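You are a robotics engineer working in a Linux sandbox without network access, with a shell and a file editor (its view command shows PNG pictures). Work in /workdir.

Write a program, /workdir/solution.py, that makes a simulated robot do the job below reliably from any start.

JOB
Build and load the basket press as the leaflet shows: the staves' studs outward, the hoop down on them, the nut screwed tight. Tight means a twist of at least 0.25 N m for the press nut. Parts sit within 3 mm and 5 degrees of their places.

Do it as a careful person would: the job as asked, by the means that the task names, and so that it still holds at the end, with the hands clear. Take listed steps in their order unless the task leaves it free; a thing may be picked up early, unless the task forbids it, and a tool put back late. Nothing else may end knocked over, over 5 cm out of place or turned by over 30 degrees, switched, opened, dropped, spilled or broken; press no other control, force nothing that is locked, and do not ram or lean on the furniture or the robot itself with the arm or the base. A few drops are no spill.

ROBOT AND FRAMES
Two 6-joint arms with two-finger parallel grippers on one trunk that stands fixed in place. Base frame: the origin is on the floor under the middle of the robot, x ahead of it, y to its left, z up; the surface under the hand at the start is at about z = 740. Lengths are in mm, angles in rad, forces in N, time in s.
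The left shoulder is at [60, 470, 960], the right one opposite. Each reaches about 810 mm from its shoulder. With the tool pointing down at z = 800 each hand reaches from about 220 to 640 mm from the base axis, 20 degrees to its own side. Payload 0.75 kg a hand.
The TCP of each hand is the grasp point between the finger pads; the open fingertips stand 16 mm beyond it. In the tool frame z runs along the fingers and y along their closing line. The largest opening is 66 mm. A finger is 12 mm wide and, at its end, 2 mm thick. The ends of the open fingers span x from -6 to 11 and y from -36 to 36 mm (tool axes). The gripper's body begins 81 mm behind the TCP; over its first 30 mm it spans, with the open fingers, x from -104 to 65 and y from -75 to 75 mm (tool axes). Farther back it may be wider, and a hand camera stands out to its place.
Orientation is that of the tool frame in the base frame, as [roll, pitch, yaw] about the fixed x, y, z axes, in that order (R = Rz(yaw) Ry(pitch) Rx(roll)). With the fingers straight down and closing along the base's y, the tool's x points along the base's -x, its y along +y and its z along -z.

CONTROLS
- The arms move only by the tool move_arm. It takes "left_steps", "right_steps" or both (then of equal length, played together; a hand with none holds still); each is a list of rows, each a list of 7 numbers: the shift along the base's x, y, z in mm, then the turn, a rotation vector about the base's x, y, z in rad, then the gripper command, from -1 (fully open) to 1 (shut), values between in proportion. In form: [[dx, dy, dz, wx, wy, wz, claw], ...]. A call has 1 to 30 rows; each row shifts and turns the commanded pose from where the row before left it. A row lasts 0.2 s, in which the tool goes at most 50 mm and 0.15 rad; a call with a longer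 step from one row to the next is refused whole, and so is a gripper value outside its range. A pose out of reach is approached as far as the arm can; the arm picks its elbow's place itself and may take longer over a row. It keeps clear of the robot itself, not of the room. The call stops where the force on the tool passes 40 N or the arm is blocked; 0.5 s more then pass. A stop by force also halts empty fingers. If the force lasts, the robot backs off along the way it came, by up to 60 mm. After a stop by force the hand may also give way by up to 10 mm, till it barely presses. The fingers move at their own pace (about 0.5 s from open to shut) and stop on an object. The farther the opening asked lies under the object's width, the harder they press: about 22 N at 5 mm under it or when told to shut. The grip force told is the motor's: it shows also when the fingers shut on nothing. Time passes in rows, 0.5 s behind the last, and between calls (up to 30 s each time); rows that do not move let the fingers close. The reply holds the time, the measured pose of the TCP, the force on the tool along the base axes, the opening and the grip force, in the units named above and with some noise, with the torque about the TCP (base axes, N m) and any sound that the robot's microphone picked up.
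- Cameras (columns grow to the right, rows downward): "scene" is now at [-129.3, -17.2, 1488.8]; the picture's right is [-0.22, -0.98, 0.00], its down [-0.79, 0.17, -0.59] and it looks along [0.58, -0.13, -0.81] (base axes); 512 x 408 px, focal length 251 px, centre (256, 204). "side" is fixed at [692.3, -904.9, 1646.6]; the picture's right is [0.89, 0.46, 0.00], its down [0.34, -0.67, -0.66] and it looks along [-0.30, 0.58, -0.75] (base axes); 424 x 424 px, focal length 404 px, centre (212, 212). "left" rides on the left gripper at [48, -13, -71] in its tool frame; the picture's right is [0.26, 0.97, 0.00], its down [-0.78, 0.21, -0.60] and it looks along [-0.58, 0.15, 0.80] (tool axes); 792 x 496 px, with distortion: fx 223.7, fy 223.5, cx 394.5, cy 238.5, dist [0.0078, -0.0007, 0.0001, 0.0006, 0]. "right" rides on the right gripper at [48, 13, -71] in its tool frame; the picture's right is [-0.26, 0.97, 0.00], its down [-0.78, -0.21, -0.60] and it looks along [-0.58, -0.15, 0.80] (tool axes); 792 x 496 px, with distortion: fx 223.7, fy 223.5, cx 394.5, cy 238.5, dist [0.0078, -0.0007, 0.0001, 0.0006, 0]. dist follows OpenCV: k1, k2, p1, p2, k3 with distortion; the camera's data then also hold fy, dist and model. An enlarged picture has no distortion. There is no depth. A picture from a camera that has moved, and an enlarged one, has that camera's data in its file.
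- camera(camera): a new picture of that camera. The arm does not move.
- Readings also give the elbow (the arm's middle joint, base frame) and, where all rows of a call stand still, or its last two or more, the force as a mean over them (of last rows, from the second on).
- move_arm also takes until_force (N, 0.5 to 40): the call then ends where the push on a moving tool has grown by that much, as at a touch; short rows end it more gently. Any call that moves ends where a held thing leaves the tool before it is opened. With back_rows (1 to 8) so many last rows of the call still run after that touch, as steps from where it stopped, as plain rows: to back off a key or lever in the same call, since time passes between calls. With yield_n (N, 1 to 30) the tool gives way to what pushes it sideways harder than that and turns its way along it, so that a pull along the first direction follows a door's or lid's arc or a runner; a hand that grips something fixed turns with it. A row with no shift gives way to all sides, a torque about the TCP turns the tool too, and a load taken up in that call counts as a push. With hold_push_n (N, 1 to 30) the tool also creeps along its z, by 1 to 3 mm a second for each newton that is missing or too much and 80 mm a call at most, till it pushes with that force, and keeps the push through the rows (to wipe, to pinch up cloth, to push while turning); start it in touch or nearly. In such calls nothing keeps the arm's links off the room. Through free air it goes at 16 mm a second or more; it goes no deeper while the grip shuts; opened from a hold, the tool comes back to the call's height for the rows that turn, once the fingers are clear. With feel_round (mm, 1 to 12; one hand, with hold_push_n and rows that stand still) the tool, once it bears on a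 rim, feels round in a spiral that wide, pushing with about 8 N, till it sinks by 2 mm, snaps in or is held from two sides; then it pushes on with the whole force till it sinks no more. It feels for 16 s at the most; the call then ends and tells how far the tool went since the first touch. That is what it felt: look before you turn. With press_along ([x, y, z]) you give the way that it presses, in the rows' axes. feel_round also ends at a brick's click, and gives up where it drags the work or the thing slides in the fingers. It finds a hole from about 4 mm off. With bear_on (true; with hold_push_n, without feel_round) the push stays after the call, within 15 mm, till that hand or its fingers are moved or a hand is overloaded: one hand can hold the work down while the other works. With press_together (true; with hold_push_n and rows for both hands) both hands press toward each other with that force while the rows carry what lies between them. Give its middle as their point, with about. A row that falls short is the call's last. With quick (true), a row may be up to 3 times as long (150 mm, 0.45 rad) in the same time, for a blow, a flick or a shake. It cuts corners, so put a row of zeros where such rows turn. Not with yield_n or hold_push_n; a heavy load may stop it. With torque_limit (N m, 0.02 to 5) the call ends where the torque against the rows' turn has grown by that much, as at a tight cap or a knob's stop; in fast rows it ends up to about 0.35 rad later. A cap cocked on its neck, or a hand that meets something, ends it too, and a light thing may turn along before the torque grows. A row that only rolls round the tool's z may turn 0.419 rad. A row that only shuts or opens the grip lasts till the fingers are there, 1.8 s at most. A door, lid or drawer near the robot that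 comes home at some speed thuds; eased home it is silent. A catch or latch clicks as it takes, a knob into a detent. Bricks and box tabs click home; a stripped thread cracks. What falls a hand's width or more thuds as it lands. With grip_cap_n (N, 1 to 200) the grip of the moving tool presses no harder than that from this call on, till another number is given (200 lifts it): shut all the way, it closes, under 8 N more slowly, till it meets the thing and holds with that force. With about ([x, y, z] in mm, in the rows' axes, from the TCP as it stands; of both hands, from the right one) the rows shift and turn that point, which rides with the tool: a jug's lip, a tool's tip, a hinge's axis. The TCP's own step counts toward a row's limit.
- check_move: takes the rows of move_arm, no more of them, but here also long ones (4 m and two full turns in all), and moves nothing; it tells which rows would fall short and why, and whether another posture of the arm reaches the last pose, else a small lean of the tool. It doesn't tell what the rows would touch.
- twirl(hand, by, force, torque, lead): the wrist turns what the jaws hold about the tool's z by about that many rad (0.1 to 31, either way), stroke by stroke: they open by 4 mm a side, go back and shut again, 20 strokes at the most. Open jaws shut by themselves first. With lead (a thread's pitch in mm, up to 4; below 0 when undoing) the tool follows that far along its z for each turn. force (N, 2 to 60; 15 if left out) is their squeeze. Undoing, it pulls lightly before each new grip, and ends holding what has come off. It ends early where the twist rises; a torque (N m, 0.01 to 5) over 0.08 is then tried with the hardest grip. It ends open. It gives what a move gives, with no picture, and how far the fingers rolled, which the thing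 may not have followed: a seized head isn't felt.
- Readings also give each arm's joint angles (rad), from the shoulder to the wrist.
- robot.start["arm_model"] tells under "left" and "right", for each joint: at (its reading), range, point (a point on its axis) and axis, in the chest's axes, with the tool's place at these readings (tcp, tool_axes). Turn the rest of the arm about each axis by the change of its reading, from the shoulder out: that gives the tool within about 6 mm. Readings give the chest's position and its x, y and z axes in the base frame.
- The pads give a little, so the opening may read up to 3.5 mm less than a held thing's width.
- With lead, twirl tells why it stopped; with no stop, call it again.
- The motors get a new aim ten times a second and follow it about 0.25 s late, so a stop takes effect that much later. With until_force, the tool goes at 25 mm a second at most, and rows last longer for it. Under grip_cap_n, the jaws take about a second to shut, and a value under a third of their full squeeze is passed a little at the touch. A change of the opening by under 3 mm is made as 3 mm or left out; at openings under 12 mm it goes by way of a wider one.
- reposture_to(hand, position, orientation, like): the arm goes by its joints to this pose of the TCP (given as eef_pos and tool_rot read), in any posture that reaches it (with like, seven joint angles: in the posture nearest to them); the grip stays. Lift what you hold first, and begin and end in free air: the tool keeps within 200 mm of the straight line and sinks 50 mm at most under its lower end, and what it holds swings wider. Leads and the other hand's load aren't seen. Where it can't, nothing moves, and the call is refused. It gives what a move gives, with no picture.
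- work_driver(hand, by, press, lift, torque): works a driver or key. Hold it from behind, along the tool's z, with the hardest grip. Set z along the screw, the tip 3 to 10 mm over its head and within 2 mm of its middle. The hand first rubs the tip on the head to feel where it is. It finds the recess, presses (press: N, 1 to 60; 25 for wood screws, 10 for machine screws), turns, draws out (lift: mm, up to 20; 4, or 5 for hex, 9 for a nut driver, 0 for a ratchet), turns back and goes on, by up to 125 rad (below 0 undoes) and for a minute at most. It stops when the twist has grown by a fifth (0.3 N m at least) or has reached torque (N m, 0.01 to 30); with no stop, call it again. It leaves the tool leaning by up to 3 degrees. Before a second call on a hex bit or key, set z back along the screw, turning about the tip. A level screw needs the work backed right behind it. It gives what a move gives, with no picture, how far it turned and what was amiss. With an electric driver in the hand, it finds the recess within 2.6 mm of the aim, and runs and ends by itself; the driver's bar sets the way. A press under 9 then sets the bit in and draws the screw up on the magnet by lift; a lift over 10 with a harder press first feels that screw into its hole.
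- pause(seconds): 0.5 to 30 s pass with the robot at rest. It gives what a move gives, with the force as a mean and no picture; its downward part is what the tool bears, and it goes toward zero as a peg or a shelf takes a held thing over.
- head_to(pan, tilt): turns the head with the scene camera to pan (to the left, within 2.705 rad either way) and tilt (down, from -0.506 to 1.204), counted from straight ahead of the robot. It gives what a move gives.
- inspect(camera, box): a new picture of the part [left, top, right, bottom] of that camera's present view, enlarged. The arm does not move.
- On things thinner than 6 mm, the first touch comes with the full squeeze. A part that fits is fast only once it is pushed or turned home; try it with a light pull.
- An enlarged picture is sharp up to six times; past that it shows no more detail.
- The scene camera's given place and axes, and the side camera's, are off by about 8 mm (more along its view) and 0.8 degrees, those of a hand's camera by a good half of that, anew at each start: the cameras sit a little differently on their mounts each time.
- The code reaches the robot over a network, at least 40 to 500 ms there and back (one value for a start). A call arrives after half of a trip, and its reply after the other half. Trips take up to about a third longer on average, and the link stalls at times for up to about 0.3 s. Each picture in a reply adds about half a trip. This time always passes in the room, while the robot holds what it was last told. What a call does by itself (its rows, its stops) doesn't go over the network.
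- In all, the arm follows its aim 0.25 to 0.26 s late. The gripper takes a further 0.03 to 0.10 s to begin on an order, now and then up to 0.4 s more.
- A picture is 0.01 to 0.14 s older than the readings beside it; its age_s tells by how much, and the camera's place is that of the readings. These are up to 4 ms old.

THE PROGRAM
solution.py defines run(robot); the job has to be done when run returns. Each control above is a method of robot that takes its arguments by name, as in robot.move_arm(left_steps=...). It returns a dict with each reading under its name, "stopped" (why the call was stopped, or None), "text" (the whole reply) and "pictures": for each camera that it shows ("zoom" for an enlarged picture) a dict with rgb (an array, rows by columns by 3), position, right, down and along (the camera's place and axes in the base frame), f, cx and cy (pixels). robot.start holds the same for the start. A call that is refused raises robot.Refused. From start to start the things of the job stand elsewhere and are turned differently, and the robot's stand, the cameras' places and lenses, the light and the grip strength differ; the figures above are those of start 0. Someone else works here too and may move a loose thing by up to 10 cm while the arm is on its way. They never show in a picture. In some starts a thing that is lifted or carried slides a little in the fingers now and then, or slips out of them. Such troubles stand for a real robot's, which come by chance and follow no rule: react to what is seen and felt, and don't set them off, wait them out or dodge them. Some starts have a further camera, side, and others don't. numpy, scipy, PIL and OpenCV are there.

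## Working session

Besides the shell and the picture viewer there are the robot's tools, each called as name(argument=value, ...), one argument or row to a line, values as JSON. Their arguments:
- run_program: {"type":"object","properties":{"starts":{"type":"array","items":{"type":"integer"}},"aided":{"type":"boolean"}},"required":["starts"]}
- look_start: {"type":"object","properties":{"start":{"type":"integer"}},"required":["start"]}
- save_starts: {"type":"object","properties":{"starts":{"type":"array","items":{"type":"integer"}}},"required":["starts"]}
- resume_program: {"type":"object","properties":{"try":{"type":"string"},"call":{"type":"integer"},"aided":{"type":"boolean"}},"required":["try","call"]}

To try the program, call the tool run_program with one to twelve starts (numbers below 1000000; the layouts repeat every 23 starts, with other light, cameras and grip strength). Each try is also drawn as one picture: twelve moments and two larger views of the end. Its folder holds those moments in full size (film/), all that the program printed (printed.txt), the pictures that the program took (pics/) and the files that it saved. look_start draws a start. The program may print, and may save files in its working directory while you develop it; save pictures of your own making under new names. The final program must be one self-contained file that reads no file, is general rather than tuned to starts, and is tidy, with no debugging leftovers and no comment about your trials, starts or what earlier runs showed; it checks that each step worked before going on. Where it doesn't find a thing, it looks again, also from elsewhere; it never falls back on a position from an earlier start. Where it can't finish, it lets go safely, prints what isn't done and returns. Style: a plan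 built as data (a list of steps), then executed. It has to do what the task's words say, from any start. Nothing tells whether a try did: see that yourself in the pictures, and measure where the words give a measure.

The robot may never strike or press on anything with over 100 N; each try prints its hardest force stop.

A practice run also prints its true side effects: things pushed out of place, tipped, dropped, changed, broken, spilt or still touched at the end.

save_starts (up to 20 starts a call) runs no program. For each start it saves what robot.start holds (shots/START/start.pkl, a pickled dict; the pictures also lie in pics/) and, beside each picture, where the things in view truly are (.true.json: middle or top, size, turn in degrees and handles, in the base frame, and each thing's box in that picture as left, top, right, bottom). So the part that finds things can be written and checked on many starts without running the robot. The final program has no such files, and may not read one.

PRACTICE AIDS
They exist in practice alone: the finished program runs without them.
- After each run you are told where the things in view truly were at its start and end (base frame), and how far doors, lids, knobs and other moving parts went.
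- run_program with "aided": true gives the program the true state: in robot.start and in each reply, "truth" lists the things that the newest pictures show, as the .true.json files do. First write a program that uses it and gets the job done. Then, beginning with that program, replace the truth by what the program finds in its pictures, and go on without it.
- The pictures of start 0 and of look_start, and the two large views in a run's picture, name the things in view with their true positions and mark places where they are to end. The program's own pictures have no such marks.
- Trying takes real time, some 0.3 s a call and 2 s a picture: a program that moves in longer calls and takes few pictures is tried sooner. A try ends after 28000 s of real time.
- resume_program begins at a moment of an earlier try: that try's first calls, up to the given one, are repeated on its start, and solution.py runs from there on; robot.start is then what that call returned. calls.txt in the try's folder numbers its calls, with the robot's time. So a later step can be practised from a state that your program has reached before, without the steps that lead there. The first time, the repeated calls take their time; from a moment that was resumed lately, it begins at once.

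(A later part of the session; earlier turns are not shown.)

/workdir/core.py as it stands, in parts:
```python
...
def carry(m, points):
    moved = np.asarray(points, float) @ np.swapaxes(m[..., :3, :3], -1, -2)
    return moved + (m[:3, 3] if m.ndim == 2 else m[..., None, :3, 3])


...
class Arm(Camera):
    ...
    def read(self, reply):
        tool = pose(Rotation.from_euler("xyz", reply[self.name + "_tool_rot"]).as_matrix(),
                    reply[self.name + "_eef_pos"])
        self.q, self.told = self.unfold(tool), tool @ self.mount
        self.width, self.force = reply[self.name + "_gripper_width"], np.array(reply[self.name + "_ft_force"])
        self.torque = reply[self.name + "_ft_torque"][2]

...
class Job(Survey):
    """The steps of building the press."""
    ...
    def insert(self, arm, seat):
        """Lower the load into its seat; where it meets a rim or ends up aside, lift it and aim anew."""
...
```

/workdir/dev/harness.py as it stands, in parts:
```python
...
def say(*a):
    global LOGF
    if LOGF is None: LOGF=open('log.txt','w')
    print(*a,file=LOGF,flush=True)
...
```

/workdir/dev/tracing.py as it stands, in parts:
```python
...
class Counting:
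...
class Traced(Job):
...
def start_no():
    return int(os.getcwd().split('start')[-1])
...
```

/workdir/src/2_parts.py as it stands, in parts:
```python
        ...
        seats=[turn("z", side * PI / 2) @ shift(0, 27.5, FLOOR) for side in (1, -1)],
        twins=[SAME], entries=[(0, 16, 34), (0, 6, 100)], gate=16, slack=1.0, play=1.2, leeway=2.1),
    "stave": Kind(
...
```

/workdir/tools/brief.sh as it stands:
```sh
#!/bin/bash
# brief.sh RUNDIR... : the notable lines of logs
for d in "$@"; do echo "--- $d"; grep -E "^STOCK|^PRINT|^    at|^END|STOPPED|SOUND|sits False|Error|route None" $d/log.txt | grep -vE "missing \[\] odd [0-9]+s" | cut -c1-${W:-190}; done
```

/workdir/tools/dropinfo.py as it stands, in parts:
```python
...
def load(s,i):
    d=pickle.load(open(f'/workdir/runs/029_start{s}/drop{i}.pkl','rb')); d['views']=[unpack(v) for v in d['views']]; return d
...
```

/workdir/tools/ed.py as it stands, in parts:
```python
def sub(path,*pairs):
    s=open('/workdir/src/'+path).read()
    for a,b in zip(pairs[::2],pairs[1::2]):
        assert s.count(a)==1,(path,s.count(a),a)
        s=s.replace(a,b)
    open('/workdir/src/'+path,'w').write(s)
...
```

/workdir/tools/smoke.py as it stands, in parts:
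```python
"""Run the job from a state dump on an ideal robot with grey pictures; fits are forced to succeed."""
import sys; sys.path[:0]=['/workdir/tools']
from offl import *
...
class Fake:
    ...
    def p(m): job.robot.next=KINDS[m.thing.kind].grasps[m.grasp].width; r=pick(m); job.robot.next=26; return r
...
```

```bash
cd /workdir; python3 - <<'E'
import sys; sys.path.insert(0,'/workdir/tools')
from ed import *
sub('2_parts.py','play=1.2, leeway=2.1)','play=1.2, leeway=1.8)')
E
bash tools/build.sh; cat > dev/chaos.py <<'E'
"""Dev only: the whole job, with a few parts let fall during their carry."""
from tracing import *
import tracing
from drops import rows_of
class Dropping(Counting):
    cut=None
    def __getattr__(s,name):
        f=Counting.__getattr__(s,name)
        def call(**k):
            if name=='move_arm' and s.cut is not None:
                key=[x for x in k if x.endswith('steps')][0]; rows=[list(r) for r in k[key]]
                if s.cut<len(rows):
                    rows=rows[:s.cut+2]
                    for r in rows[s.cut:]: r[6]=s.claw
                    s.cut=None; f(**{key:rows}); return dict(f(**{key:[[0,0,0,0,0,0,1]]}),stopped='let fall')
                s.cut-=len(rows)
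            return f(**k)
        return call
def main(robot,plan):
    t0=time.time(); job=Traced(robot); job.robot=Dropping(robot,job.robot.n); rng=np.random.default_rng(start_no()); count={}
    todo=plan.get(start_no(),{})
    def sweep(arm,stops,opening=None):
        if sys._getframe(1).f_code.co_name=='deliver':
            kind=arm.load.thing.kind; count[kind]=count.get(kind,0)+1
            if (kind,count[kind]) in todo:
                n=rows_of(Plain,arm,stops); job.robot.cut=int(todo[kind,count[kind]]*(n-2)); job.robot.claw=1-2*min(66,arm.load.grasp.width+8)/66
                say('PRINT FALL',kind,'row',job.robot.cut,'of',n)
        return Job.sweep(job,arm,stops,opening)
    class P:
        sweep=Job.sweep
    Plain=P(); Plain.play=None
    def rows_of(p,arm,stops):
        n=[0]; p.play=lambda arm,aims,*a,**k:n.__setitem__(0,len(aims)); arm.lag.learn=lambda *a:None
        p.sweep(arm,stops); del arm.lag.learn; return n[0]
    Traced.sweep=lambda s,*a:sweep(*a) if False else None
    def hooked(s,arm,stops,opening=None):
        if sys._getframe(1).f_code.co_name=='deliver':
            kind=arm.load.thing.kind; count[kind]=count.get(kind,0)+1
            if (kind,count[kind]) in todo:
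                n=rows_of(Plain,arm,stops); s.robot.cut=int(todo[kind,count[kind]]*(n-2)); s.robot.claw=1-2*min(66,arm.load.grasp.width+8)/66
                say('PRINT FALL',kind,'row',s.robot.cut,'of',n)
        return Job.sweep(s,arm,stops,opening)
    Traced.sweep=hooked
    core.Job=lambda robot:job
    try: core.run(robot)
    except Exception: say(traceback.format_exc()); raise
    say('END',job.robot.n,'calls t=%.0f real %.0f'%(job.robot.time,time.time()-t0))
E
python3 - <<'E'
s=open('/workdir/dev/chaos.py').read()
i=s.index("    def sweep(arm,stops,opening=None):"); j=s.index("    class P:")
s=s[:i]+s[j:]
s=s.replace("    Traced.sweep=lambda s,*a:sweep(*a) if False else None\n","").replace("from drops import rows_of\n","")
open('/workdir/dev/chaos.py','w').write(s)
E
cat > solution.py <<'E'
import sys
sys.path.insert(0,'/workdir/dev')
from chaos import main
PLAN={103:{('parcel',1):.35,('stave',6):.6,('block',1):.5},
      105:{('parcel',2):.6,('hoop',1):.5,('nut',1):.4},
      107:{('stave',4):.95,('board',1):.7,('nut',1):.85},
      108:{('parcel',1):.15,('stave',9):.85,('board',2):.3,('block',2):.95}}
def run(robot): main(robot,PLAN)
E
cat tools/smoke.py | head -60
```

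```text
"""Run the job from a state dump on an ideal robot with grey pictures; fits are forced to succeed."""
import sys; sys.path[:0]=['/workdir/tools']
from offl import *
from scipy.spatial.transform import Rotation
class Fake:
    class Refused(Exception): pass
    def __init__(s,job): s.job=job; s.cmd={a.name:a.chain(a.aim)[2] for a in job.arms}; s.n=0
    def reply(s):
        r={'stopped':None}
        for a in s.job.arms:
            q=a.unfold(s.cmd[a.name]); T=a.chain(q+a.lag.at(q,0))[2]; fr=sys._getframe(3).f_code.co_name
            w=a.opening if a.opening>0 else a.load.grasp.width if a.load else s.next
            r.update({a.name+'_tool_rot':Rotation.from_matrix(T[:3,:3]).as_euler('xyz'),a.name+'_eef_pos':T[:3,3],a.name+'_gripper_width':w,a.name+'_ft_force':[0,0,0],a.name+'_ft_torque':[0,0,s.torque]})
        return r
    next=26; torque=0
    def move_arm(s,**k):
        s.n+=1
        for n in('left','right'):
            R=np.array(k.get(n+'_steps',np.zeros((0,7)))); assert len(R)<=30
            for r in R:
                assert length(r[:3])<=50 and length(r[3:6])<=.15 and abs(r[6])<=1,r
                T=s.cmd[n].copy(); T[:3,3]+=r[:3]; T[:3,:3]=Rotation.from_rotvec(r[3:6]).as_matrix()@T[:3,:3]; s.cmd[n]=T
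        r=s.reply()
        if 'torque_limit' in k and [t for t in s.job.things if t.kind=='nut'][0].where[2,3]<BENCH+NUT_HOME+8: r['stopped']='torque'; s.torque=1
        return r
    def inspect(s,camera,box):
        s.n+=1; c=getattr(s.job,camera); z=c.size[0]/(box[2]-box[0]); T=c.told
        return {'pictures':{'zoom':dict(rgb=np.full((*c.size[::-1],3),100,np.uint8),f=c.f*z,cx=(c.centre[0]-box[0])*z,cy=(c.centre[1]-box[1])*z,right=T[:3,0],down=T[:3,1],along=T[:3,2],position=T[:3,3])}}
def forced(name):
    f=getattr(core,name)
    def g(*a,**k):
        fit=f(*a,**k); return fit._replace(motion=np.eye(4),share=.8,count=150)
    setattr(core,name,g)
if __name__=='__main__':
    forced('align'); forced('hunt'); core.facing=lambda v,t,*a:t.where
    job=state(sys.argv[1],int(sys.argv[2])); job.robot=Fake(job); t0=time.time()
    job.take_stock=lambda:None
    pick=job.pick
    def p(m): job.robot.next=KINDS[m.thing.kind].grasps[m.grasp].width; r=pick(m); job.robot.next=26; return r
    job.pick=p
    core.PLAN[:]=core.PLAN[3:]
    core.Job=lambda r:job; core.run(None); print(job.robot.n,'calls %.0fs'%(time.time()-t0))
```

run_program(
  starts=[103,105,107,108],
)

```text
start 103: the program ran to its end; ended at 1017 s after 447 calls; force stops 0; side effects: none; picture: runs/044_start103/film.png
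truly, at the start (base frame, mm): oak stave middle [630.0, 71.0, 792.0], turned 72.0 degrees; oak stave middle [389.0, 154.0, 792.0], turned -120.0 degrees; oak stave middle [490.0, -37.0, 792.0], turned -73.0 degrees; oak stave middle [583.0, -218.0, 792.0], turned 170.0 degrees; oak stave middle [291.0, 240.0, 792.0], turned 77.0 degrees; oak stave middle [596.0, -59.0, 792.0], turned 97.0 degrees; oak stave middle [603.0, 174.0, 792.0], turned -88.0 degrees; oak stave middle [384.0, 328.0, 792.0], turned -148.0 degrees; iron hoop middle [554.0, -368.0, 748.0], turned -78.0 degrees; pomace parcel middle [303.0, 13.0, 780.0], turned -156.0 degrees; half board middle [315.0, -267.0, 753.0], turned 110.0 degrees; press block middle [334.0, -634.0, 753.0], turned 113.0 degrees; pomace parcel middle [306.0, 109.0, 780.0], turned -41.0 degrees; half board middle [327.0, -485.0, 753.0], turned -74.0 degrees; press block middle [566.0, -621.0, 753.0], turned 56.0 degrees; press nut middle [299.0, -79.0, 756.0], turned 62.0 degrees
truly, at the end (base frame, mm): oak stave middle [630.0, 71.0, 792.0], turned 72.0 degrees; oak stave middle [389.0, 154.0, 792.0], turned -120.0 degrees; oak stave middle [490.0, -37.0, 792.0], turned -73.0 degrees; oak stave middle [583.0, -218.0, 792.0], turned 170.0 degrees; oak stave middle [291.0, 240.0, 792.0], turned 77.0 degrees; oak stave middle [596.0, -59.0, 792.0], turned 97.0 degrees; oak stave middle [603.0, 174.0, 792.0], turned -88.0 degrees; oak stave middle [384.0, 328.0, 792.0], turned -148.0 degrees; iron hoop middle [554.0, -368.0, 748.0], turned -78.0 degrees; pomace parcel middle [400.0, -31.0, 769.0], turned -86.0 degrees; half board middle [315.0, -267.0, 753.0], turned 110.0 degrees; press block middle [334.0, -634.0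, 753.0], turned 113.0 degrees; pomace parcel middle [459.0, -150.0, 830.0], turned -90.0 degrees; half board middle [327.0, -485.0, 753.0], turned -74.0 degrees; press block middle [566.0, -621.0, 753.0], turned 56.0 degrees; press nut middle [297.0, -80.0, 756.0], turned 62.0 degrees
Trouble: the right arm was stopped on its way: let fall
Trouble: no part for this step can be reached
Trouble: no part for this step can be reached
Trouble: no part for this step can be reached
Trouble: no part for this step can be reached
Trouble: no part for this step can be reached
Trouble: no part for this step can be reached
Trouble: no part for this step can be reached
Trouble: no part for this step can be reached
Not done: load the parcels; stand the staves in their slots, studs outward; lower the hoop onto the

start 105: the program ran to its end; ended at 1882 s after 943 calls; force stops 0; side effects: none; picture: runs/044_start105/film.png
truly, at the start (base frame, mm): oak stave middle [249.0, 43.0, 792.0], turned -85.0 degrees; oak stave middle [388.0, 30.0, 792.0], turned 34.0 degrees; oak stave middle [244.0, 105.0, 792.0], turned 160.0 degrees; oak stave middle [615.0, -316.0, 792.0], turned 121.0 degrees; oak stave middle [531.0, 248.0, 792.0], turned 103.0 degrees; oak stave middle [300.0, -108.0, 792.0], turned -15.0 degrees; oak stave middle [488.0, -73.0, 792.0], turned -142.0 degrees; oak stave middle [488.0, 290.0, 792.0], turned -108.0 degrees; iron hoop middle [516.0, -440.0, 748.0], turned -89.0 degrees; pomace parcel middle [300.0, -26.0, 780.0], turned -165.0 degrees; half board middle [365.0, -528.0, 753.0], turned 132.0 degrees; press block middle [357.0, -419.0, 753.0], turned -90.0 degrees; pomace parcel middle [371.0, 156.0, 780.0], turned -82.0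 degrees; half board middle [271.0, -651.0, 753.0], turned 83.0 degrees; press block middle [407.0, -635.0, 753.0], turned 17.0 degrees; press nut middle [294.0, -175.0, 756.0], turned 175.0 degrees
truly, at the end (base frame, mm): oak stave middle [430.0, -140.0, 842.0], turned -180.0 degrees; oak stave middle [388.0, -158.0, 842.0], turned -135.0 degrees; oak stave middle [430.0, -260.0, 842.0], turned 0.0 degrees; oak stave middle [489.0, -200.0, 842.0], turned 90.0 degrees; oak stave middle [371.0, -200.0, 842.0], turned -90.0 degrees; oak stave middle [472.0, -242.0, 842.0], turned 45.0 degrees; oak stave middle [472.0, -158.0, 842.0], turned 135.0 degrees; oak stave middle [388.0, -242.0, 842.0], turned -45.0 degrees; iron hoop middle [431.0, -200.0, 872.0], turned 90.0 degrees; pomace parcel middle [458.0, -201.0, 830.0], turned -90.0 degrees; half board middle [456.0, -199.0, 883.0], turned -90.0 degrees; press block middle [429.0, -178.0, 895.0], turned 90.0 degrees; pomace parcel middle [404.0, -201.0, 830.0], turned 90.0 degrees; half board middle [404.0, -200.0, 883.0], turned 90.0 degrees; press block middle [431.0, -222.0, 895.0], turned 90.0 degrees; press nut middle [430.0, -200.0, 924.0], turned -161.0 degrees
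Trouble: the left arm was stopped on its way: let fall
Trouble: the right arm was stopped on its way: let fall
Trouble: the right arm was stopped on its way: let fall
The press is built and the nut is tight.

start 107: the program ran to its end; ended at 1858 s after 910 calls; force stops 0; side effects: none; picture: runs/044_start107/film.png
truly, at the start (base frame, mm): oak stave middle [429.0, 127.0, 792.0], turned 147.0 degrees; oak stave middle [308.0, -43.0, 792.0], turned -142.0 degrees; oak stave middle [666.0, -65.0, 792.0], turned 157.0 degrees; oak stave middle [318.0, -134.0, 792.0], turned 176.0 degrees; oak stave middle [399.0, 198.0, 792.0], turned 143.0 degrees; oak stave middle [561.0, -88.0, 792.0], turned 80.0 degrees; oak stave middle [293.0, 11.0, 792.0], turned -164.0 degrees; oak stave middle [458.0, -2.0, 792.0], turned -86.0 degrees; iron hoop middle [607.0, -570.0, 748.0], turned 96.0 degrees; pomace parcel middle [396.0, -13.0, 780.0], turned -70.0 degrees; half board middle [368.0, -342.0, 753.0], turned -95.0 degrees; press block middle [312.0, -573.0, 753.0], turned 60.0 degrees; pomace parcel middle [660.0, -176.0, 780.0], turned -106.0 degrees; half board middle [455.0, -484.0, 753.0], turned 5.0 degrees; press block middle [593.0, -321.0, 753.0], turned 84.0 degrees; press nut middle [314.0, 145.0, 756.0], turned -28.0 degrees
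truly, at the end (base frame, mm): oak stave middle [438.0, -158.0, 842.0], turned -135.0 degrees; oak stave middle [539.0, -200.0, 842.0], turned 90.0 degrees; oak stave middle [421.0, -200.0, 842.0], turned -90.0 degrees; oak stave middle [438.0, -242.0, 842.0], turned -45.0 degrees; oak stave middle [480.0, -259.0, 842.0], turned 0.0 degrees; oak stave middle [480.0, -141.0, 842.0], turned -180.0 degrees; oak stave middle [522.0, -158.0, 842.0], turned 135.0 degrees; oak stave middle [522.0, -242.0, 842.0], turned 45.0 degrees; iron hoop middle [480.0, -200.0, 872.0], turned -90.0 degrees; pomace parcel middle [508.0, -201.0, 830.0], turned -91.0 degrees; half board middle [507.0, -199.0, 883.0], turned -90.0 degrees; press block middle [480.0, -177.0, 895.0], turned -90.0 degrees; pomace parcel middle [452.0, -200.0, 830.0], turned 89.0 degrees; half board middle [456.0, -201.0, 883.0], turned 90.0 degrees; press block middle [481.0, -222.0, 895.0], turned 89.0 degrees; press nut middle [480.0, -200.0, 924.0], turned 17.0 degrees
Trouble: the right arm was stopped on its way: let fall
Trouble: the right arm was stopped on its way: let fall
Trouble: the left arm was stopped on its way: let fall
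The press is built and the nut is tight.

start 108: the program ran to its end; ended at 2403 s after 1282 calls; force stops 0; side effects: none; picture: runs/044_start108/film.png
truly, at the start (base frame, mm): oak stave middle [447.0, 107.0, 792.0], turned -77.0 degrees; oak stave middle [370.0, -101.0, 792.0], turned 168.0 degrees; oak stave middle [519.0, 290.0, 792.0], turned -125.0 degrees; oak stave middle [330.0, -35.0, 792.0], turned 30.0 degrees; oak stave middle [645.0, 255.0, 792.0], turned -179.0 degrees; oak stave middle [437.0, -3.0, 792.0], turned -69.0 degrees; oak stave middle [653.0, 112.0, 792.0], turned 7.0 degrees; oak stave middle [561.0, -28.0, 792.0], turned 128.0 degrees; iron hoop middle [533.0, -391.0, 748.0], turned -175.0 degrees; pomace parcel middle [362.0, 99.0, 780.0], turned 1.0 degrees; half board middle [358.0, -295.0, 753.0], turned 117.0 degrees; press block middle [406.0, -628.0, 753.0], turned 148.0 degrees; pomace parcel middle [332.0, 219.0, 780.0], turned 127.0 degrees; half board middle [374.0, -492.0, 753.0], turned -107.0 degrees; press block middle [522.0, -599.0, 753.0], turned 113.0 degrees; press nut middle [339.0, -185.0, 756.0], turned -104.0 degrees
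truly, at the end (base frame, mm): oak stave middle [522.0, -192.0, 842.0], turned 45.0 degrees; oak stave middle [522.0, -108.0, 842.0], turned 135.0 degrees; oak stave middle [439.0, -192.0, 842.0], turned -45.0 degrees; oak stave middle [540.0, -150.0, 842.0], turned 90.0 degrees; oak stave middle [438.0, -108.0, 842.0], turned -135.0 degrees; oak stave middle [480.0, -90.0, 842.0], turned -180.0 degrees; oak stave middle [421.0, -150.0, 842.0], turned -90.0 degrees; oak stave middle [480.0, -209.0, 842.0], turned 0.0 degrees; iron hoop middle [481.0, -149.0, 872.0], turned 91.0 degrees; pomace parcel middle [508.0, -150.0, 830.0], turned -90.0 degrees; half board middle [455.0, -150.0, 883.0], turned 90.0 degrees; press block middle [482.0, -170.0, 895.0], turned -90.0 degrees; pomace parcel middle [454.0, -150.0, 830.0], turned 90.0 degrees; half board middle [506.0, -149.0, 883.0], turned -90.0 degrees; press block middle [480.0, -129.0, 895.0], turned -91.0 degrees; press nut middle [480.0, -150.0, 924.0], turned -134.0 degrees
Trouble: the left arm was stopped on its way: let fall
Trouble: the stave does not go into its place
Trouble: the right arm was stopped on its way: let fall
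Trouble: the right arm was stopped on its way: stopped in row 4 (right hand): the held thi
Trouble: the right arm was stopped on its way: let fall
Trouble: a board is not where it should be
Trouble: the right arm was stopped on its way: let fall
The press is built and the nut is tight.
```

```bash
cd /workdir; bash tools/brief.sh runs/044_*; cp runs/044_start103/stock2.jpg /tmp/a.jpg; python3 -c "
import cv2
im=cv2.imread('/tmp/a.jpg'); print(im.shape); cv2.imwrite('/tmp/a.jpg',im[250:850,500:1400])"
```

```text
--- runs/044_start103
PRINT FALL parcel row 13 of 41
   SOUND 109 heard: thud
PRINT Trouble: the right arm was stopped on its way: let fall
    at sweep < deliver < carry_out < fill < attempt
STOCK 2 9 views missing [] odd parcel[362. -35. 769.]~stave[ 39. 124.  29.  32. -99.  90.] 127s
PRINT Trouble: no part for this step can be reached
    at planned < nudge < fill < attempt
STOCK 3 9 views missing [] odd parcel[362. -35. 769.]~stave[  39.  124.   29.   32. -100.   90.] 55s
PRINT Trouble: no part for this step can be reached
    at planned < nudge < fill < attempt
STOCK 4 9 views missing [] odd parcel[362. -35. 769.]~stave[ 39. 124.  29.  32. -99.  91.] 52s
PRINT Trouble: no part for this step can be reached
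    at planned < nudge < fill < attempt
STOCK 5 9 views missing [] odd parcel[362. -35. 769.]~stave[ 39. 124.  29.  32. -99.  90.] 50s
PRINT Trouble: no part for this step can be reached
    at planned < nudge < fill < attempt
STOCK 6 9 views missing [] odd parcel[362. -35. 769.]~stave[ 39. 124.  29.  32. -99.  90.] 47s
PRINT Trouble: no part for this step can be reached
    at planned < nudge < fill < attempt
STOCK 7 9 views missing [] odd parcel[362. -35. 769.]~stave[ 39. 124.  29.  32. -99.  91.] 43s
PRINT Trouble: no part for this step can be reached
    at planned < nudge < fill < attempt
STOCK 8 9 views missing [] odd parcel[362. -35. 769.]~stave[ 39. 124.  29.  32. -99.  90.] 58s
PRINT Trouble: no part for this step can be reached
    at planned < nudge < fill < attempt
STOCK 9 9 views missing [] odd parcel[362. -35. 769.]~stave[ 39. 124.  29.  32. -99.  90.] 49s
PRINT Trouble: no part for this step can be reached
    at planned < nudge < fill < attempt
PRINT Not done: load the parcels; stand the staves in their slots, studs outward; lower the hoop onto the studs; lay in the half boards; lay on the blocks; set the nut on the spindle; screw 
END 447 calls t=1017 real 1108
--- runs/044_start105
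PRINT FALL parcel row 24 of 43
PRINT Trouble: the left arm was stopped on its way: let fall
    at sweep < deliver < carry_out < fill < attempt
STOCK 2 9 views missing [] odd stave[ 263. -540.  739.]~board[ 60.  84.  -1.  -0.  -0. 109.] parcel[352. 118. 769.]~stave[ -19.  -91.   29.  -19. -119. -120.] 97s
STOCK 3 9 views missing [] odd stave[ 263. -540.  739.]~board[ 60.  84.  -1.  -0.   0. 109.] parcel[392.  49. 758.]~stave[-13. -11.  18.  90.  -3.  -3.] 56s
STOCK 4 9 views missing [] odd stave[ 263. -539.  739.]~board[ 60.  83.  -1.  -0.   0. 109.] parcel[343. 131. 739.]~parcel[ 21. -31.  -1.   0.   0. 112.] 85s
PRINT FALL hoop row 23 of 49
PRINT Trouble: the right arm was stopped on its way: let fall
    at sweep < deliver < carry_out < fill < attempt
STOCK 5 9 views missing [] odd hoop[ 449. -361.  741.]~hoop[-81. -65.   1.  -0.   0. 100.] 9s
      route None 0.7s
      route None 0.4s
      route None 0.4s
      route None 0.6s
      route None 0.7s
      route None 0.4s
      route None 0.3s
      route None 0.6s
PRINT FALL nut row 14 of 38
PRINT Trouble: the right arm was stopped on its way: let fall
    at sweep < deliver < carry_out < fill < attempt
STOCK 6 9 views missing [] odd nut[343.  48. 741.]~stave[  27.  -38.    1.    0.   -0. -171.] 8s
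   STOPPED 932 stopped in row 27 (right hand): the torque grew by the amount asked; the commanded pose is now the measured one
PRINT The press is built and the nut is tight.
END 943 calls t=1882 real 1359
--- runs/044_start107
PRINT FALL stave row 9 of 12
PRINT Trouble: the right arm was stopped on its way: let fall
    at sweep < deliver < carry_out < fill < attempt
STOCK 2 9 views missing [] odd stave[ 300. -460.  739.]~block[92. 66. -1. -0.  0. 60.] stave[417. -39. 757.]~stave[-34.  46.  17.  76. -50.  29.] 101s
PRINT FALL board row 18 of 29
   SOUND 549 heard: thud
PRINT Trouble: the right arm was stopped on its way: let fall
    at sweep < deliver < carry_out < fill < attempt
STOCK 3 9 views missing [] odd board[ 685. -445.  739.]~hoop[116. -90.  -1.   0.   0. -27.] 8s
PRINT FALL nut row 58 of 71
   SOUND 697 heard: thud
PRINT Trouble: the left arm was stopped on its way: let fall
    at sweep < deliver < carry_out < fill < attempt
STOCK 4 9 views missing [] odd nut[306.  27. 741.]~stave[  17.   15.    1.    0.   -0. -112.] 14s
   STOPPED 885 stopped in row 3 (right hand): the torque grew by the amount asked; the commanded pose is now the measured one
PRINT The press is built and the nut is tight.
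END 910 calls t=1858 real 1175
--- runs/044_start108
PRINT FALL parcel row 8 of 61
PRINT Trouble: the left arm was stopped on its way: let fall
    at sweep < deliver < carry_out < fill < attempt
STOCK 2 9 views missing [] odd parcel[364. 105. 740.]~parcel[ 2.  6. -0.  1. -0.  8.] 162s
      route None 0.5s
      sits False [-3.3 -0.6  1.2 -0.3 -0.6  0.6]
PRINT Trouble: the stave does not go into its place
    at insert < carry_out < fill < attempt
STOCK 3 9 views missing [] odd stave[ 522. -107.  790.]~stave[ 38. -77.  50.   0.  -0.   7.] 50s
PRINT FALL stave row 9 of 13
   SOUND 561 heard: thud
PRINT Trouble: the right arm was stopped on its way: let fall
    at sweep < deliver < carry_out < fill < attempt
STOCK 4 9 views missing [] odd stave[385. -52. 745.]~stave[ -40.   45.    5.  -22.  111. -119.] 58s
   STOPPED 777 stopped in row 4 (right hand): the held thing left the tool; the commanded pose is now the measured one
PRINT Trouble: the right arm was stopped on its way: stopped in row 4 (right hand): the held thing left the tool; the commanded pose is now the measured one
    at sweep < deliver < carry_out < fill < attempt
STOCK 5 9 views missing [] odd hoop[ 545. -364.  741.]~hoop[-14. -26.   1.   0.   0. 117.] 41s
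PRINT FALL board row 4 of 17
   SOUND 891 heard: thud
PRINT Trouble: the right arm was stopped on its way: let fall
    at sweep < deliver < carry_out < fill < attempt
STOCK 6 9 views missing [] odd block[ 415. -633.  732.]~block[-10.  -1.  -8.   0.   1.  -0.] 44s
PRINT Trouble: a board is not where it should be
    at locate < pick < carry_out < fill < attempt
STOCK 7 9 views missing [] odd board[ 362. -386.  740.]~board[-83.  38.  -0.  -0.  -0.   1.] 42s
PRINT FALL block row 23 of 27
   SOUND 1041 heard: thud
PRINT Trouble: the right arm was stopped on its way: let fall
    at sweep < deliver < carry_out < fill < attempt
STOCK 8 9 views missing [] odd block[ 339. -242.  740.]~board[ 56.  -8.   0.   0.   0. -29.] 7s
   STOPPED 1258 stopped in row 6 (right hand): the torque grew by the amount asked; the commanded pose is now the measured one
PRINT The press is built and the nut is tight.
END 1282 calls t=2403 real 1784
(816, 2048, 3)
```

View /tmp/a.jpg

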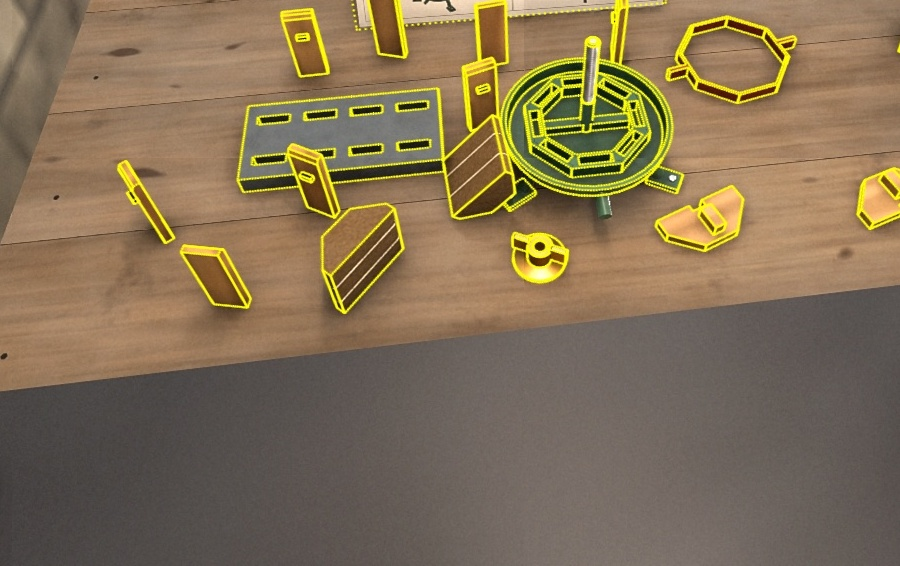

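```bash
cd /workdir; n=$(grep -n 'sits False' runs/044_start108/log.txt | head -1 | cut -d: -f1); sed -n "$((n-14)),$((n+8))p" runs/044_start108/log.txt | cut -c1-170; echo ...; sed -n "$((n+9)),$((n+140))p" runs/044_start108/log.txt | grep -E 'off|PRINT|==|sits|STOCK|settle' | cut -c1-150 | awk 'NR<14 || /PRINT|==|sits|STOCK/' | head -30
```

```text
## 242 fill stave 7 t=512
      route None 0.5s
== 242 stave 7 left from [ 371. -100.  740.] to [ 522. -106.  790.] more 0 cost 3.1 w 10 pad [10.  0. 94.] lean 52 swivel 0.00 0 10.9s
   246 locate 0.80/200 [ 1.7 -0.2 -0.  -0.2  0.3  0.8]
      grip 250 w 9.0 F [-0.7  6.4  1.4]
   252 in_hand 0.84/129 [-0.4  1.1  0.1  0.4 -0.6 -0.3]
   254 gauge 0.84/130 [ 0.8  0.9 -0.5  0.1  0.6 -0.4] | 0.72/158 [-0.7  0.8 -0.5  0.  -0.3  0. ]
      off [-1.6 16.8 35.2  0.3  1.   0.4] held [-0.6  0.2 -0.1 -0.4  0.   0.2] w 9.0 F [-5.8  5.9 -0.3]
      settle False 5 [-0.6 -0.3  1.1  0.1 -0.  -0.2]
   261 gauge 0.82/123 [ 0.4  0.7 -0.9 -0.2 -1.2  0. ] | 0.60/200 [ 0.6  0.9 -0.7 -0.1  0.1 -0.3]
      off [ 0.9  0.3  9.3  0.6 -1.8  0.3] held [ 0.4  0.9 -0.1  0.2 -1.2  0.2] w 9.0 F [ 3.4 -3.9  1.6]
   263 gauge 0.79/119 [-0.5  0.7 -0.1 -0.2  0.4 -0. ] | 0.58/216 [ 0.5  0.8 -0.5 -0.1 -0.  -0.2]
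      off [ 0.2 -0.1  1.  -0.1  0.6  0.1] held [ 0.   0.8  0.4  0.1 -0.7  0.2] w 9.0 F [-0.3  0.9  1.7]
   268 confirm 0.59/298 [ 0.9  0.7 -0.3  0.2  0.4 -0.2] | 0.75/187 [-3.8 -0.3  1.1 -0.3 -0.6  0.6]
      sits False [-3.3 -0.6  1.2 -0.3 -0.6  0.6]
== 268 stave 7 left from [ 519. -104.  791.] to [ 522. -106.  790.] more 0 cost 3.5 w 10 pad [10.  0. 94.] lean 52 swivel 0.00 0 1.4s
   270 locate 0.75/183 [-0.   0.   0.7  0.5 -0.   0. ]
      grip 274 w 9.0 F [0.  0.8 2.4]
   276 in_hand 0.68/125 [-2.9  0.8  2.8  1.  -0.  -0.2]
   278 gauge 0.73/125 [-2.9  1.3 -0.5  1.1  1.6 -0.6] | 0.73/165 [-0.8  1.  -0.1 -0.  -0.4 -0. ]
      off [ 0.5 20.6 37.7 -0.5  2.   0.1] held [ 2.9 -0.5  3.3 -1.2  1.5 -0.5] w 8.8 F [ 5.4 -4.9 -2.3]
      settle False 5 [-8.7  4.1 -4.5 -0.5 -1.1  0. ]
   285 gauge 0.75/109 [-2.8  1.2 -2.5  1.8  2.9  0.4] | 0.51/179 [ 1.8 -0.3 -1.1  0.2  0.2  0.1]
...
      off [-0.7  5.8 34.9  0.6 -0.1 -1.4] held [-1.9  0.2  7.5 -0.8  4.4 -1.7] w 9.0 F [-1.3  4.1 10.2]
      off [ 1.   4.5 35.7  0.8  0.9 -1. ] held [-4.8 -0.6  8.7 -1.2  6.3 -1.4] w 9.0 F [ 0.4 -0.6  6. ]
      settle False 5 [-13.    1.5  -5.9   0.   -1.2   0.5]
      off [ 2.   4.5 34.1  1.7  0.6 -0.4] held [-9.7  1.5  9.   0.3  9.7 -1.1] w 9.0 F [-0.1 -0.2 10.8]
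      off [ 5.3  3.2 32.2  1.7  2.  -0.6] held [-11.8   1.3   8.3  -0.   11.4  -1.4] w 9.0 F [0.4 0.5 6.1]
      settle False 5 [ 1.2  1.3  0.3 -0.3  0.1  0.2]
      off [ 0.3  0.3 18.4 -0.3 -2.5 -0.1] held [-9.7  0.   9.4 -0.7 10.  -1.4] w 9.0 F [-1.   3.4  7. ]
      off [-0.4  0.1 21.2 -0.2 -2.5  0.5] held [-8.7  0.   9.  -0.8  9.2 -1.1] w 9.0 F [ 1.6 -1.5 -3.5]
      off [ 1.2  0.1 19.2 -0.3  0.8 -0. ] held [-10.5  -0.1  10.8  -1.2  10.6  -1.1] w 9.0 F [-0.9  0.5  5.7]
      off [ 1.2  0.3 22.5 -0.7  1.1  0.4] held [-10.6  -0.5  10.9  -1.4  10.8  -1.1] w 9.0 F [ 1.8 -3.9 -3.1]
      off [ 0.7  0.2 18.  -0.  -0.1  0.1] held [-12.2  -1.   10.2  -1.4  11.5  -0.9] w 9.0 F [0.5 1.3 6.2]
      off [ 0.5  0.1 23.1 -0.   0.   0.2] held [-12.1  -1.2  10.2  -1.5  11.7  -1. ] w 9.0 F [ 1.7 -3.  -3.7]
      settle False 5 [1.6 0.  0.1 0.1 0.2 0.4]
PRINT Trouble: the stave does not go into its place
STOCK 3 9 views missing [] odd stave[ 522. -107.  790.]~stave[ 38. -77.  50.   0.  -0.   7.] 50s
== 408 stave 7 left from [ 522. -107.  790.] to [ 522. -106.  790.] more 0 cost 4.2 w 10 pad [-10.   0.  94.] lean 52 swivel 0.00 0 1.0s
      sits True [-1.3 -0.7  0.   0.   0.   0.3]
== 430 stave 6 right from [330. -30. 740.] to [ 539. -146.  790.] more 0 cost 1.2 w 10 pad [ 0.  0. 92.] lean 15 swivel 0.00 0 1.5s
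      sits True [ 0.9 -0.1  0.   0.   0.  -0.3]
== 469 stave 0 right from [440.   1. 740.] to [482. -90. 790.] more 0 cost 1.1 w 10 pad [ 0.  0. 92.] lean 15 swivel 0.00 0 0.8s
      sits True [0.6 0.3 0.  0.  0.  0.1]
== 491 stave 5 left from [451. 110. 740.] to [340. -40. 740.] more 1 cost 2.9 w 10 pad [ 0.  0. 92.] lean 1 swivel 0.00 0 3.1s
== 509 stave 5 right from [340. -42. 740.] to [ 523. -187.  790.] more 0 cost 1.1 w 10 pad [ 0.  0. 92.] lean 1 swivel 0.00 0 1.2s
      sits True [ 0.4 -0.3  0.   0.   0.  -0.2]
== 532 stave 1 left from [521. 297. 740.] to [340.  20. 740.] more 1 cost 2.9 w 10 pad [ 0.  0. 92.] lean 1 swivel 0.00 0 3.7s
== 549 stave 1 right from [340.  20. 740.] to [ 442. -107.  790.] more 0 cost 1.1 w 10 pad [ 0.  0. 92.] lean 1 swivel 0.00 0 1.2s
```

```bash
cd /workdir; n=$(grep -n 'sits False' runs/044_start108/log.txt | head -1 | cut -d: -f1); sed -n "$((n+6)),$((n+16))p" runs/044_start108/log.txt | cut -c1-170; cat tools/mont.py | head -20; ls runs/044_start108/o02[5-9]* | xargs -n1 basename | tr '\n' ' '
```

```text
      off [ 0.5 20.6 37.7 -0.5  2.   0.1] held [ 2.9 -0.5  3.3 -1.2  1.5 -0.5] w 8.8 F [ 5.4 -4.9 -2.3]
      settle False 5 [-8.7  4.1 -4.5 -0.5 -1.1  0. ]
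   285 gauge 0.75/109 [-2.8  1.2 -2.5  1.8  2.9  0.4] | 0.51/179 [ 1.8 -0.3 -1.1  0.2  0.2  0.1]
      off [-0.7  5.8 34.9  0.6 -0.1 -1.4] held [-1.9  0.2  7.5 -0.8  4.4 -1.7] w 9.0 F [-1.3  4.1 10.2]
   287 gauge 0.78/104 [-0.5  1.  -0.6  1.9  1.8 -0.1] | 0.55/154 [ 0.9  0.7 -1.1 -0.2 -0.1 -0.1]
      off [ 1.   4.5 35.7  0.8  0.9 -1. ] held [-4.8 -0.6  8.7 -1.2  6.3 -1.4] w 9.0 F [ 0.4 -0.6  6. ]
      settle False 5 [-13.    1.5  -5.9   0.   -1.2   0.5]
   294 gauge 0.79/106 [0.4 0.9 0.7 0.8 3.5 0.8] | 0.56/143 [ 1.4 -0.6 -1.1 -0.1  0.2  0.1]
      off [ 2.   4.5 34.1  1.7  0.6 -0.4] held [-9.7  1.5  9.   0.3  9.7 -1.1] w 9.0 F [-0.1 -0.2 10.8]
   296 gauge 0.79/100 [0.8 1.  1.  1.2 1.6 0.8] | 0.57/114 [-1.4  0.7 -0.1 -0.1 -0.3 -0.1]
      off [ 5.3  3.2 32.2  1.7  2.  -0.6] held [-11.8   1.3   8.3  -0.   11.4  -1.4] w 9.0 F [0.4 0.5 6.1]
import sys, numpy as np, cv2
def mont(ims, cols, out, scale=1.0, labels=None):
    ims=[cv2.imread(i) if isinstance(i,str) else i for i in ims]
    ims=[cv2.resize(i,None,fx=scale,fy=scale,interpolation=cv2.INTER_AREA if scale<1 else cv2.INTER_CUBIC) for i in ims]
    h=max(i.shape[0] for i in ims); w=max(i.shape[1] for i in ims)
    rows=(len(ims)+cols-1)//cols
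    M=np.zeros((rows*h,cols*w,3),np.uint8)
    for k,i in enumerate(ims):
        r,c=divmod(k,cols); M[r*h:r*h+i.shape[0],c*w:c*w+i.shape[1]]=i
        if labels: cv2.putText(M,str(labels[k]),(c*w+4,r*h+16),0,0.55,(0,255,255),2)
    cv2.imwrite(out,M)
if __name__=='__main__':
    mont(sys.argv[4:],int(sys.argv[2]),sys.argv[1],float(sys.argv[3]),[s.split('/')[-1][:-4] for s in sys.argv[4:]])
o0252_in_hand.jpg o0254_gauge.jpg o0261_gauge.jpg o0263_gauge.jpg o0268_confirm.jpg o0270_locate.jpg o0276_in_hand.jpg o0278_gauge.jpg o0285_gauge.jpg o0287_gauge.jpg o0294_gauge.jpg o0296_gauge.jpg 
```

```bash
cd /workdir/runs/044_start108; python3 ../../tools/mont.py /tmp/m.jpg 3 0.65 o0263_gauge.jpg o0268_confirm.jpg o0276_in_hand.jpg o0278_gauge.jpg o0285_gauge.jpg o0296_gauge.jpg
```

```text
(no output)
```

View /tmp/m.jpg

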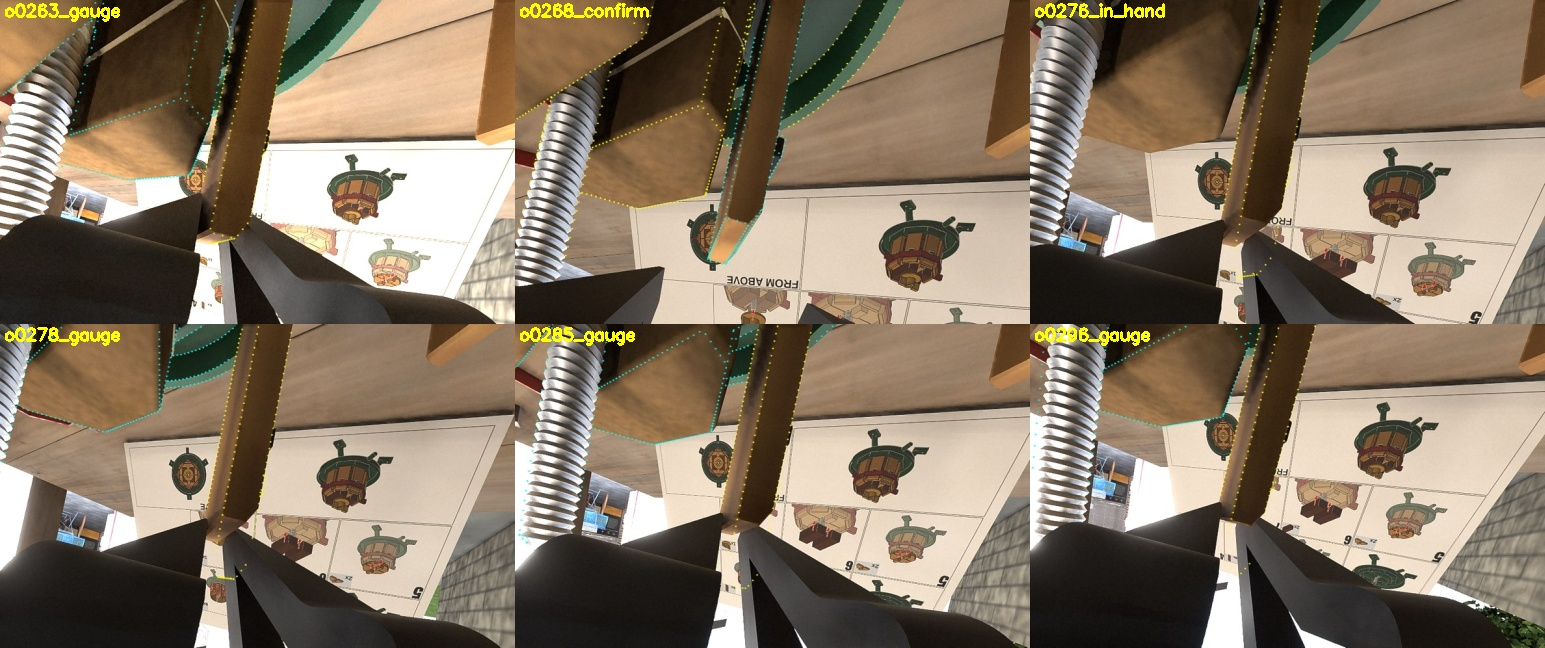

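```bash
cd /workdir; cat > tools/long.py <<'E'
import sys,re,collections
rows=[]
for d in sys.argv[1:]:
    cur=None
    for l in open(d+'/log.txt'):
        if l.startswith('=='):
            w=l.split(); cur=dict(run=d[5:],call=w[1],kind=w[2],arm=w[4],txt=l[l.index(' w '):l.index('swivel')].strip(),n=0,end='',more='more 0' not in l); rows.append(cur)
        elif cur and l.strip().startswith('off'): cur['n']+=1
        elif cur and ('sits False' in l): cur['end']+=l.strip()[:48]
        elif cur and 'Trouble' in l and not cur['end']: cur['end']+=l.strip()[14:60]
H=collections.defaultdict(list)
for r in rows:
    if not r['more'] and r['n']: H[r['kind']].append(r['n'])
    if r['n']>9 or (r['end'] and 'stopped' not in r['end']): print(r['run'],r['call'],r['kind'],r['arm'],r['txt'],r['n'],r['end'])
for k,v in H.items(): print(k,len(v),sorted(collections.Counter(v).items()))
E
python3 tools/long.py runs/02[78]_* runs/03[012]_* runs/042_* runs/044_* | grep -v 044_start103
```

```text
027_start72 231 stave right w 10 pad [ 0.  0. 92.] lean 1 20 
027_start72 584 block right w 26 pad [  0. -21.  24.] lean 1 3 sits False [ 0.5  0.2 -0.2 -0.3 -0.3  3.6]
027_start72 627 block right w 26 pad [  0. -21.  24.] lean 1 12  the block has shifted too far in the fingers
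027_start81 424 stave left w 10 pad [ 0.  0. 92.] lean 30 0  the stave cannot be brought to its place
027_start81 494 stave right w 10 pad [ 0.  0. 92.] lean 1 3  no hoop can be reached
027_start81 639 board right w 13.4 pad [ 0. -2. 21.] lean 30 1  the board has shifted too far in the fingers
027_start81 713 board right w 13.4 pad [ 0. -2. 21.] lean 30 1  the board has shifted too far in the fingers
027_start83 121 parcel left w 36.4 pad [ 0.  0. 71.] lean 45 0  the parcel is not seen well in the fingers
027_start83 184 parcel left w 36.4 pad [15.  0. 76.] lean 45 3  the parcel has shifted too far in the fingers
027_start83 419 stave right w 10 pad [ 0.  0. 92.] lean 30 29  the stave does not go into its place
028_start101 98 stave right w 10 pad [ 0.  0. 92.] lean 15 0  the right arm finds no free way
028_start101 215 parcel right w 36.4 pad [-15.   0.  71.] lean 30 0  the parcel has left the fingers
028_start101 610 hoop right w 6 pad [-77.   0.  10.] lean 1 4  the hoop is not seen well in the fingers
028_start102 555 block right w 26 pad [  0. -21.  24.] lean 1 3 sits False [-0.7  1.6 -0.1 -0.1  1.1 -0.1]
028_start97 448 hoop right w 6 pad [-77.   0.  10.] lean 1 4  the hoop is not seen well in the fingers
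028_start97 530 hoop right w 6 pad [77.  0. 10.] lean 1 3  the hoop is not seen well in the fingers
028_start97 710 board right w 13.4 pad [ 0. -2. 21.] lean 15 0  a board is not where it was
028_start99 200 stave right w 10 pad [ 0.  0. 92.] lean 1 0  the stave cannot be brought to its place
028_start99 256 stave right w 10 pad [ 0.  0. 92.] lean 1 0  the stave cannot be brought to its place
030_start103 565 block right w 26 pad [  0. -21.  24.] lean 1 3 sits False [ 0.4 -3.2 -0.1 -0.6 -0.1  3. ]
030_start108 315 stave right w 10 pad [ 0.  0. 92.] lean 15 10 
030_start108 706 block right w 26 pad [ 0. 21. 24.] lean 1 5 sits False [ 0.9 -1.3  0.5  0.   0.1 -0.9]
031_start109 511 block right w 26 pad [ 0. 21. 24.] lean 1 0  a block is not where it was
031_start110 544 block right w 26 pad [ 0. 21. 24.] lean 1 0  a block is not where it was
031_start111 138 parcel right w 36.4 pad [15.  0. 71.] lean 30 0  the fingers do not get round the parcel
031_start111 194 parcel right w 36.4 pad [15.  0. 76.] lean 30 3 sits False [ 1.7 -0.7 -0.2 -0.1  0.5  0.2]
032_start114 677 block right w 26 pad [ 0. 21. 24.] lean 15 0  the block has left the fingers
032_start116 513 block right w 26 pad [  0. -21.  24.] lean 1 0  a block is not where it was
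042_start122 569 block right w 26 pad [ 0. 21. 24.] lean 1 3 sits False [ 1.4  0.8 -0.4  0.3  0.4 -0.2]
042_start123 362 stave left w 10 pad [ 0.  0. 92.] lean 15 10 
042_start124 532 block right w 26 pad [  0. -21.  24.] lean 1 3 sits False [ 0.4  2.2  0.1  0.2 -0.5  0.1]
044_start108 242 stave left w 10 pad [10.  0. 94.] lean 52 3 sits False [-3.3 -0.6  1.2 -0.3 -0.6  0.6]
044_start108 268 stave left w 10 pad [10.  0. 94.] lean 52 25  the stave does not go into its place
044_start108 932 board right w 13.4 pad [ 0. -2. 21.] lean 15 0  a board is not where it should be
parcel 57 [(3, 41), (5, 12), (7, 3), (9, 1)]
stave 219 [(3, 189), (5, 20), (6, 1), (7, 2), (9, 2), (10, 2), (20, 1), (25, 1), (29, 1)]
hoop 30 [(3, 1), (4, 2), (5, 27)]
board 56 [(1, 2), (4, 50), (8, 4)]
block 61 [(3, 43), (5, 15), (9, 2), (12, 1)]
nut 27 [(3, 27)]
```

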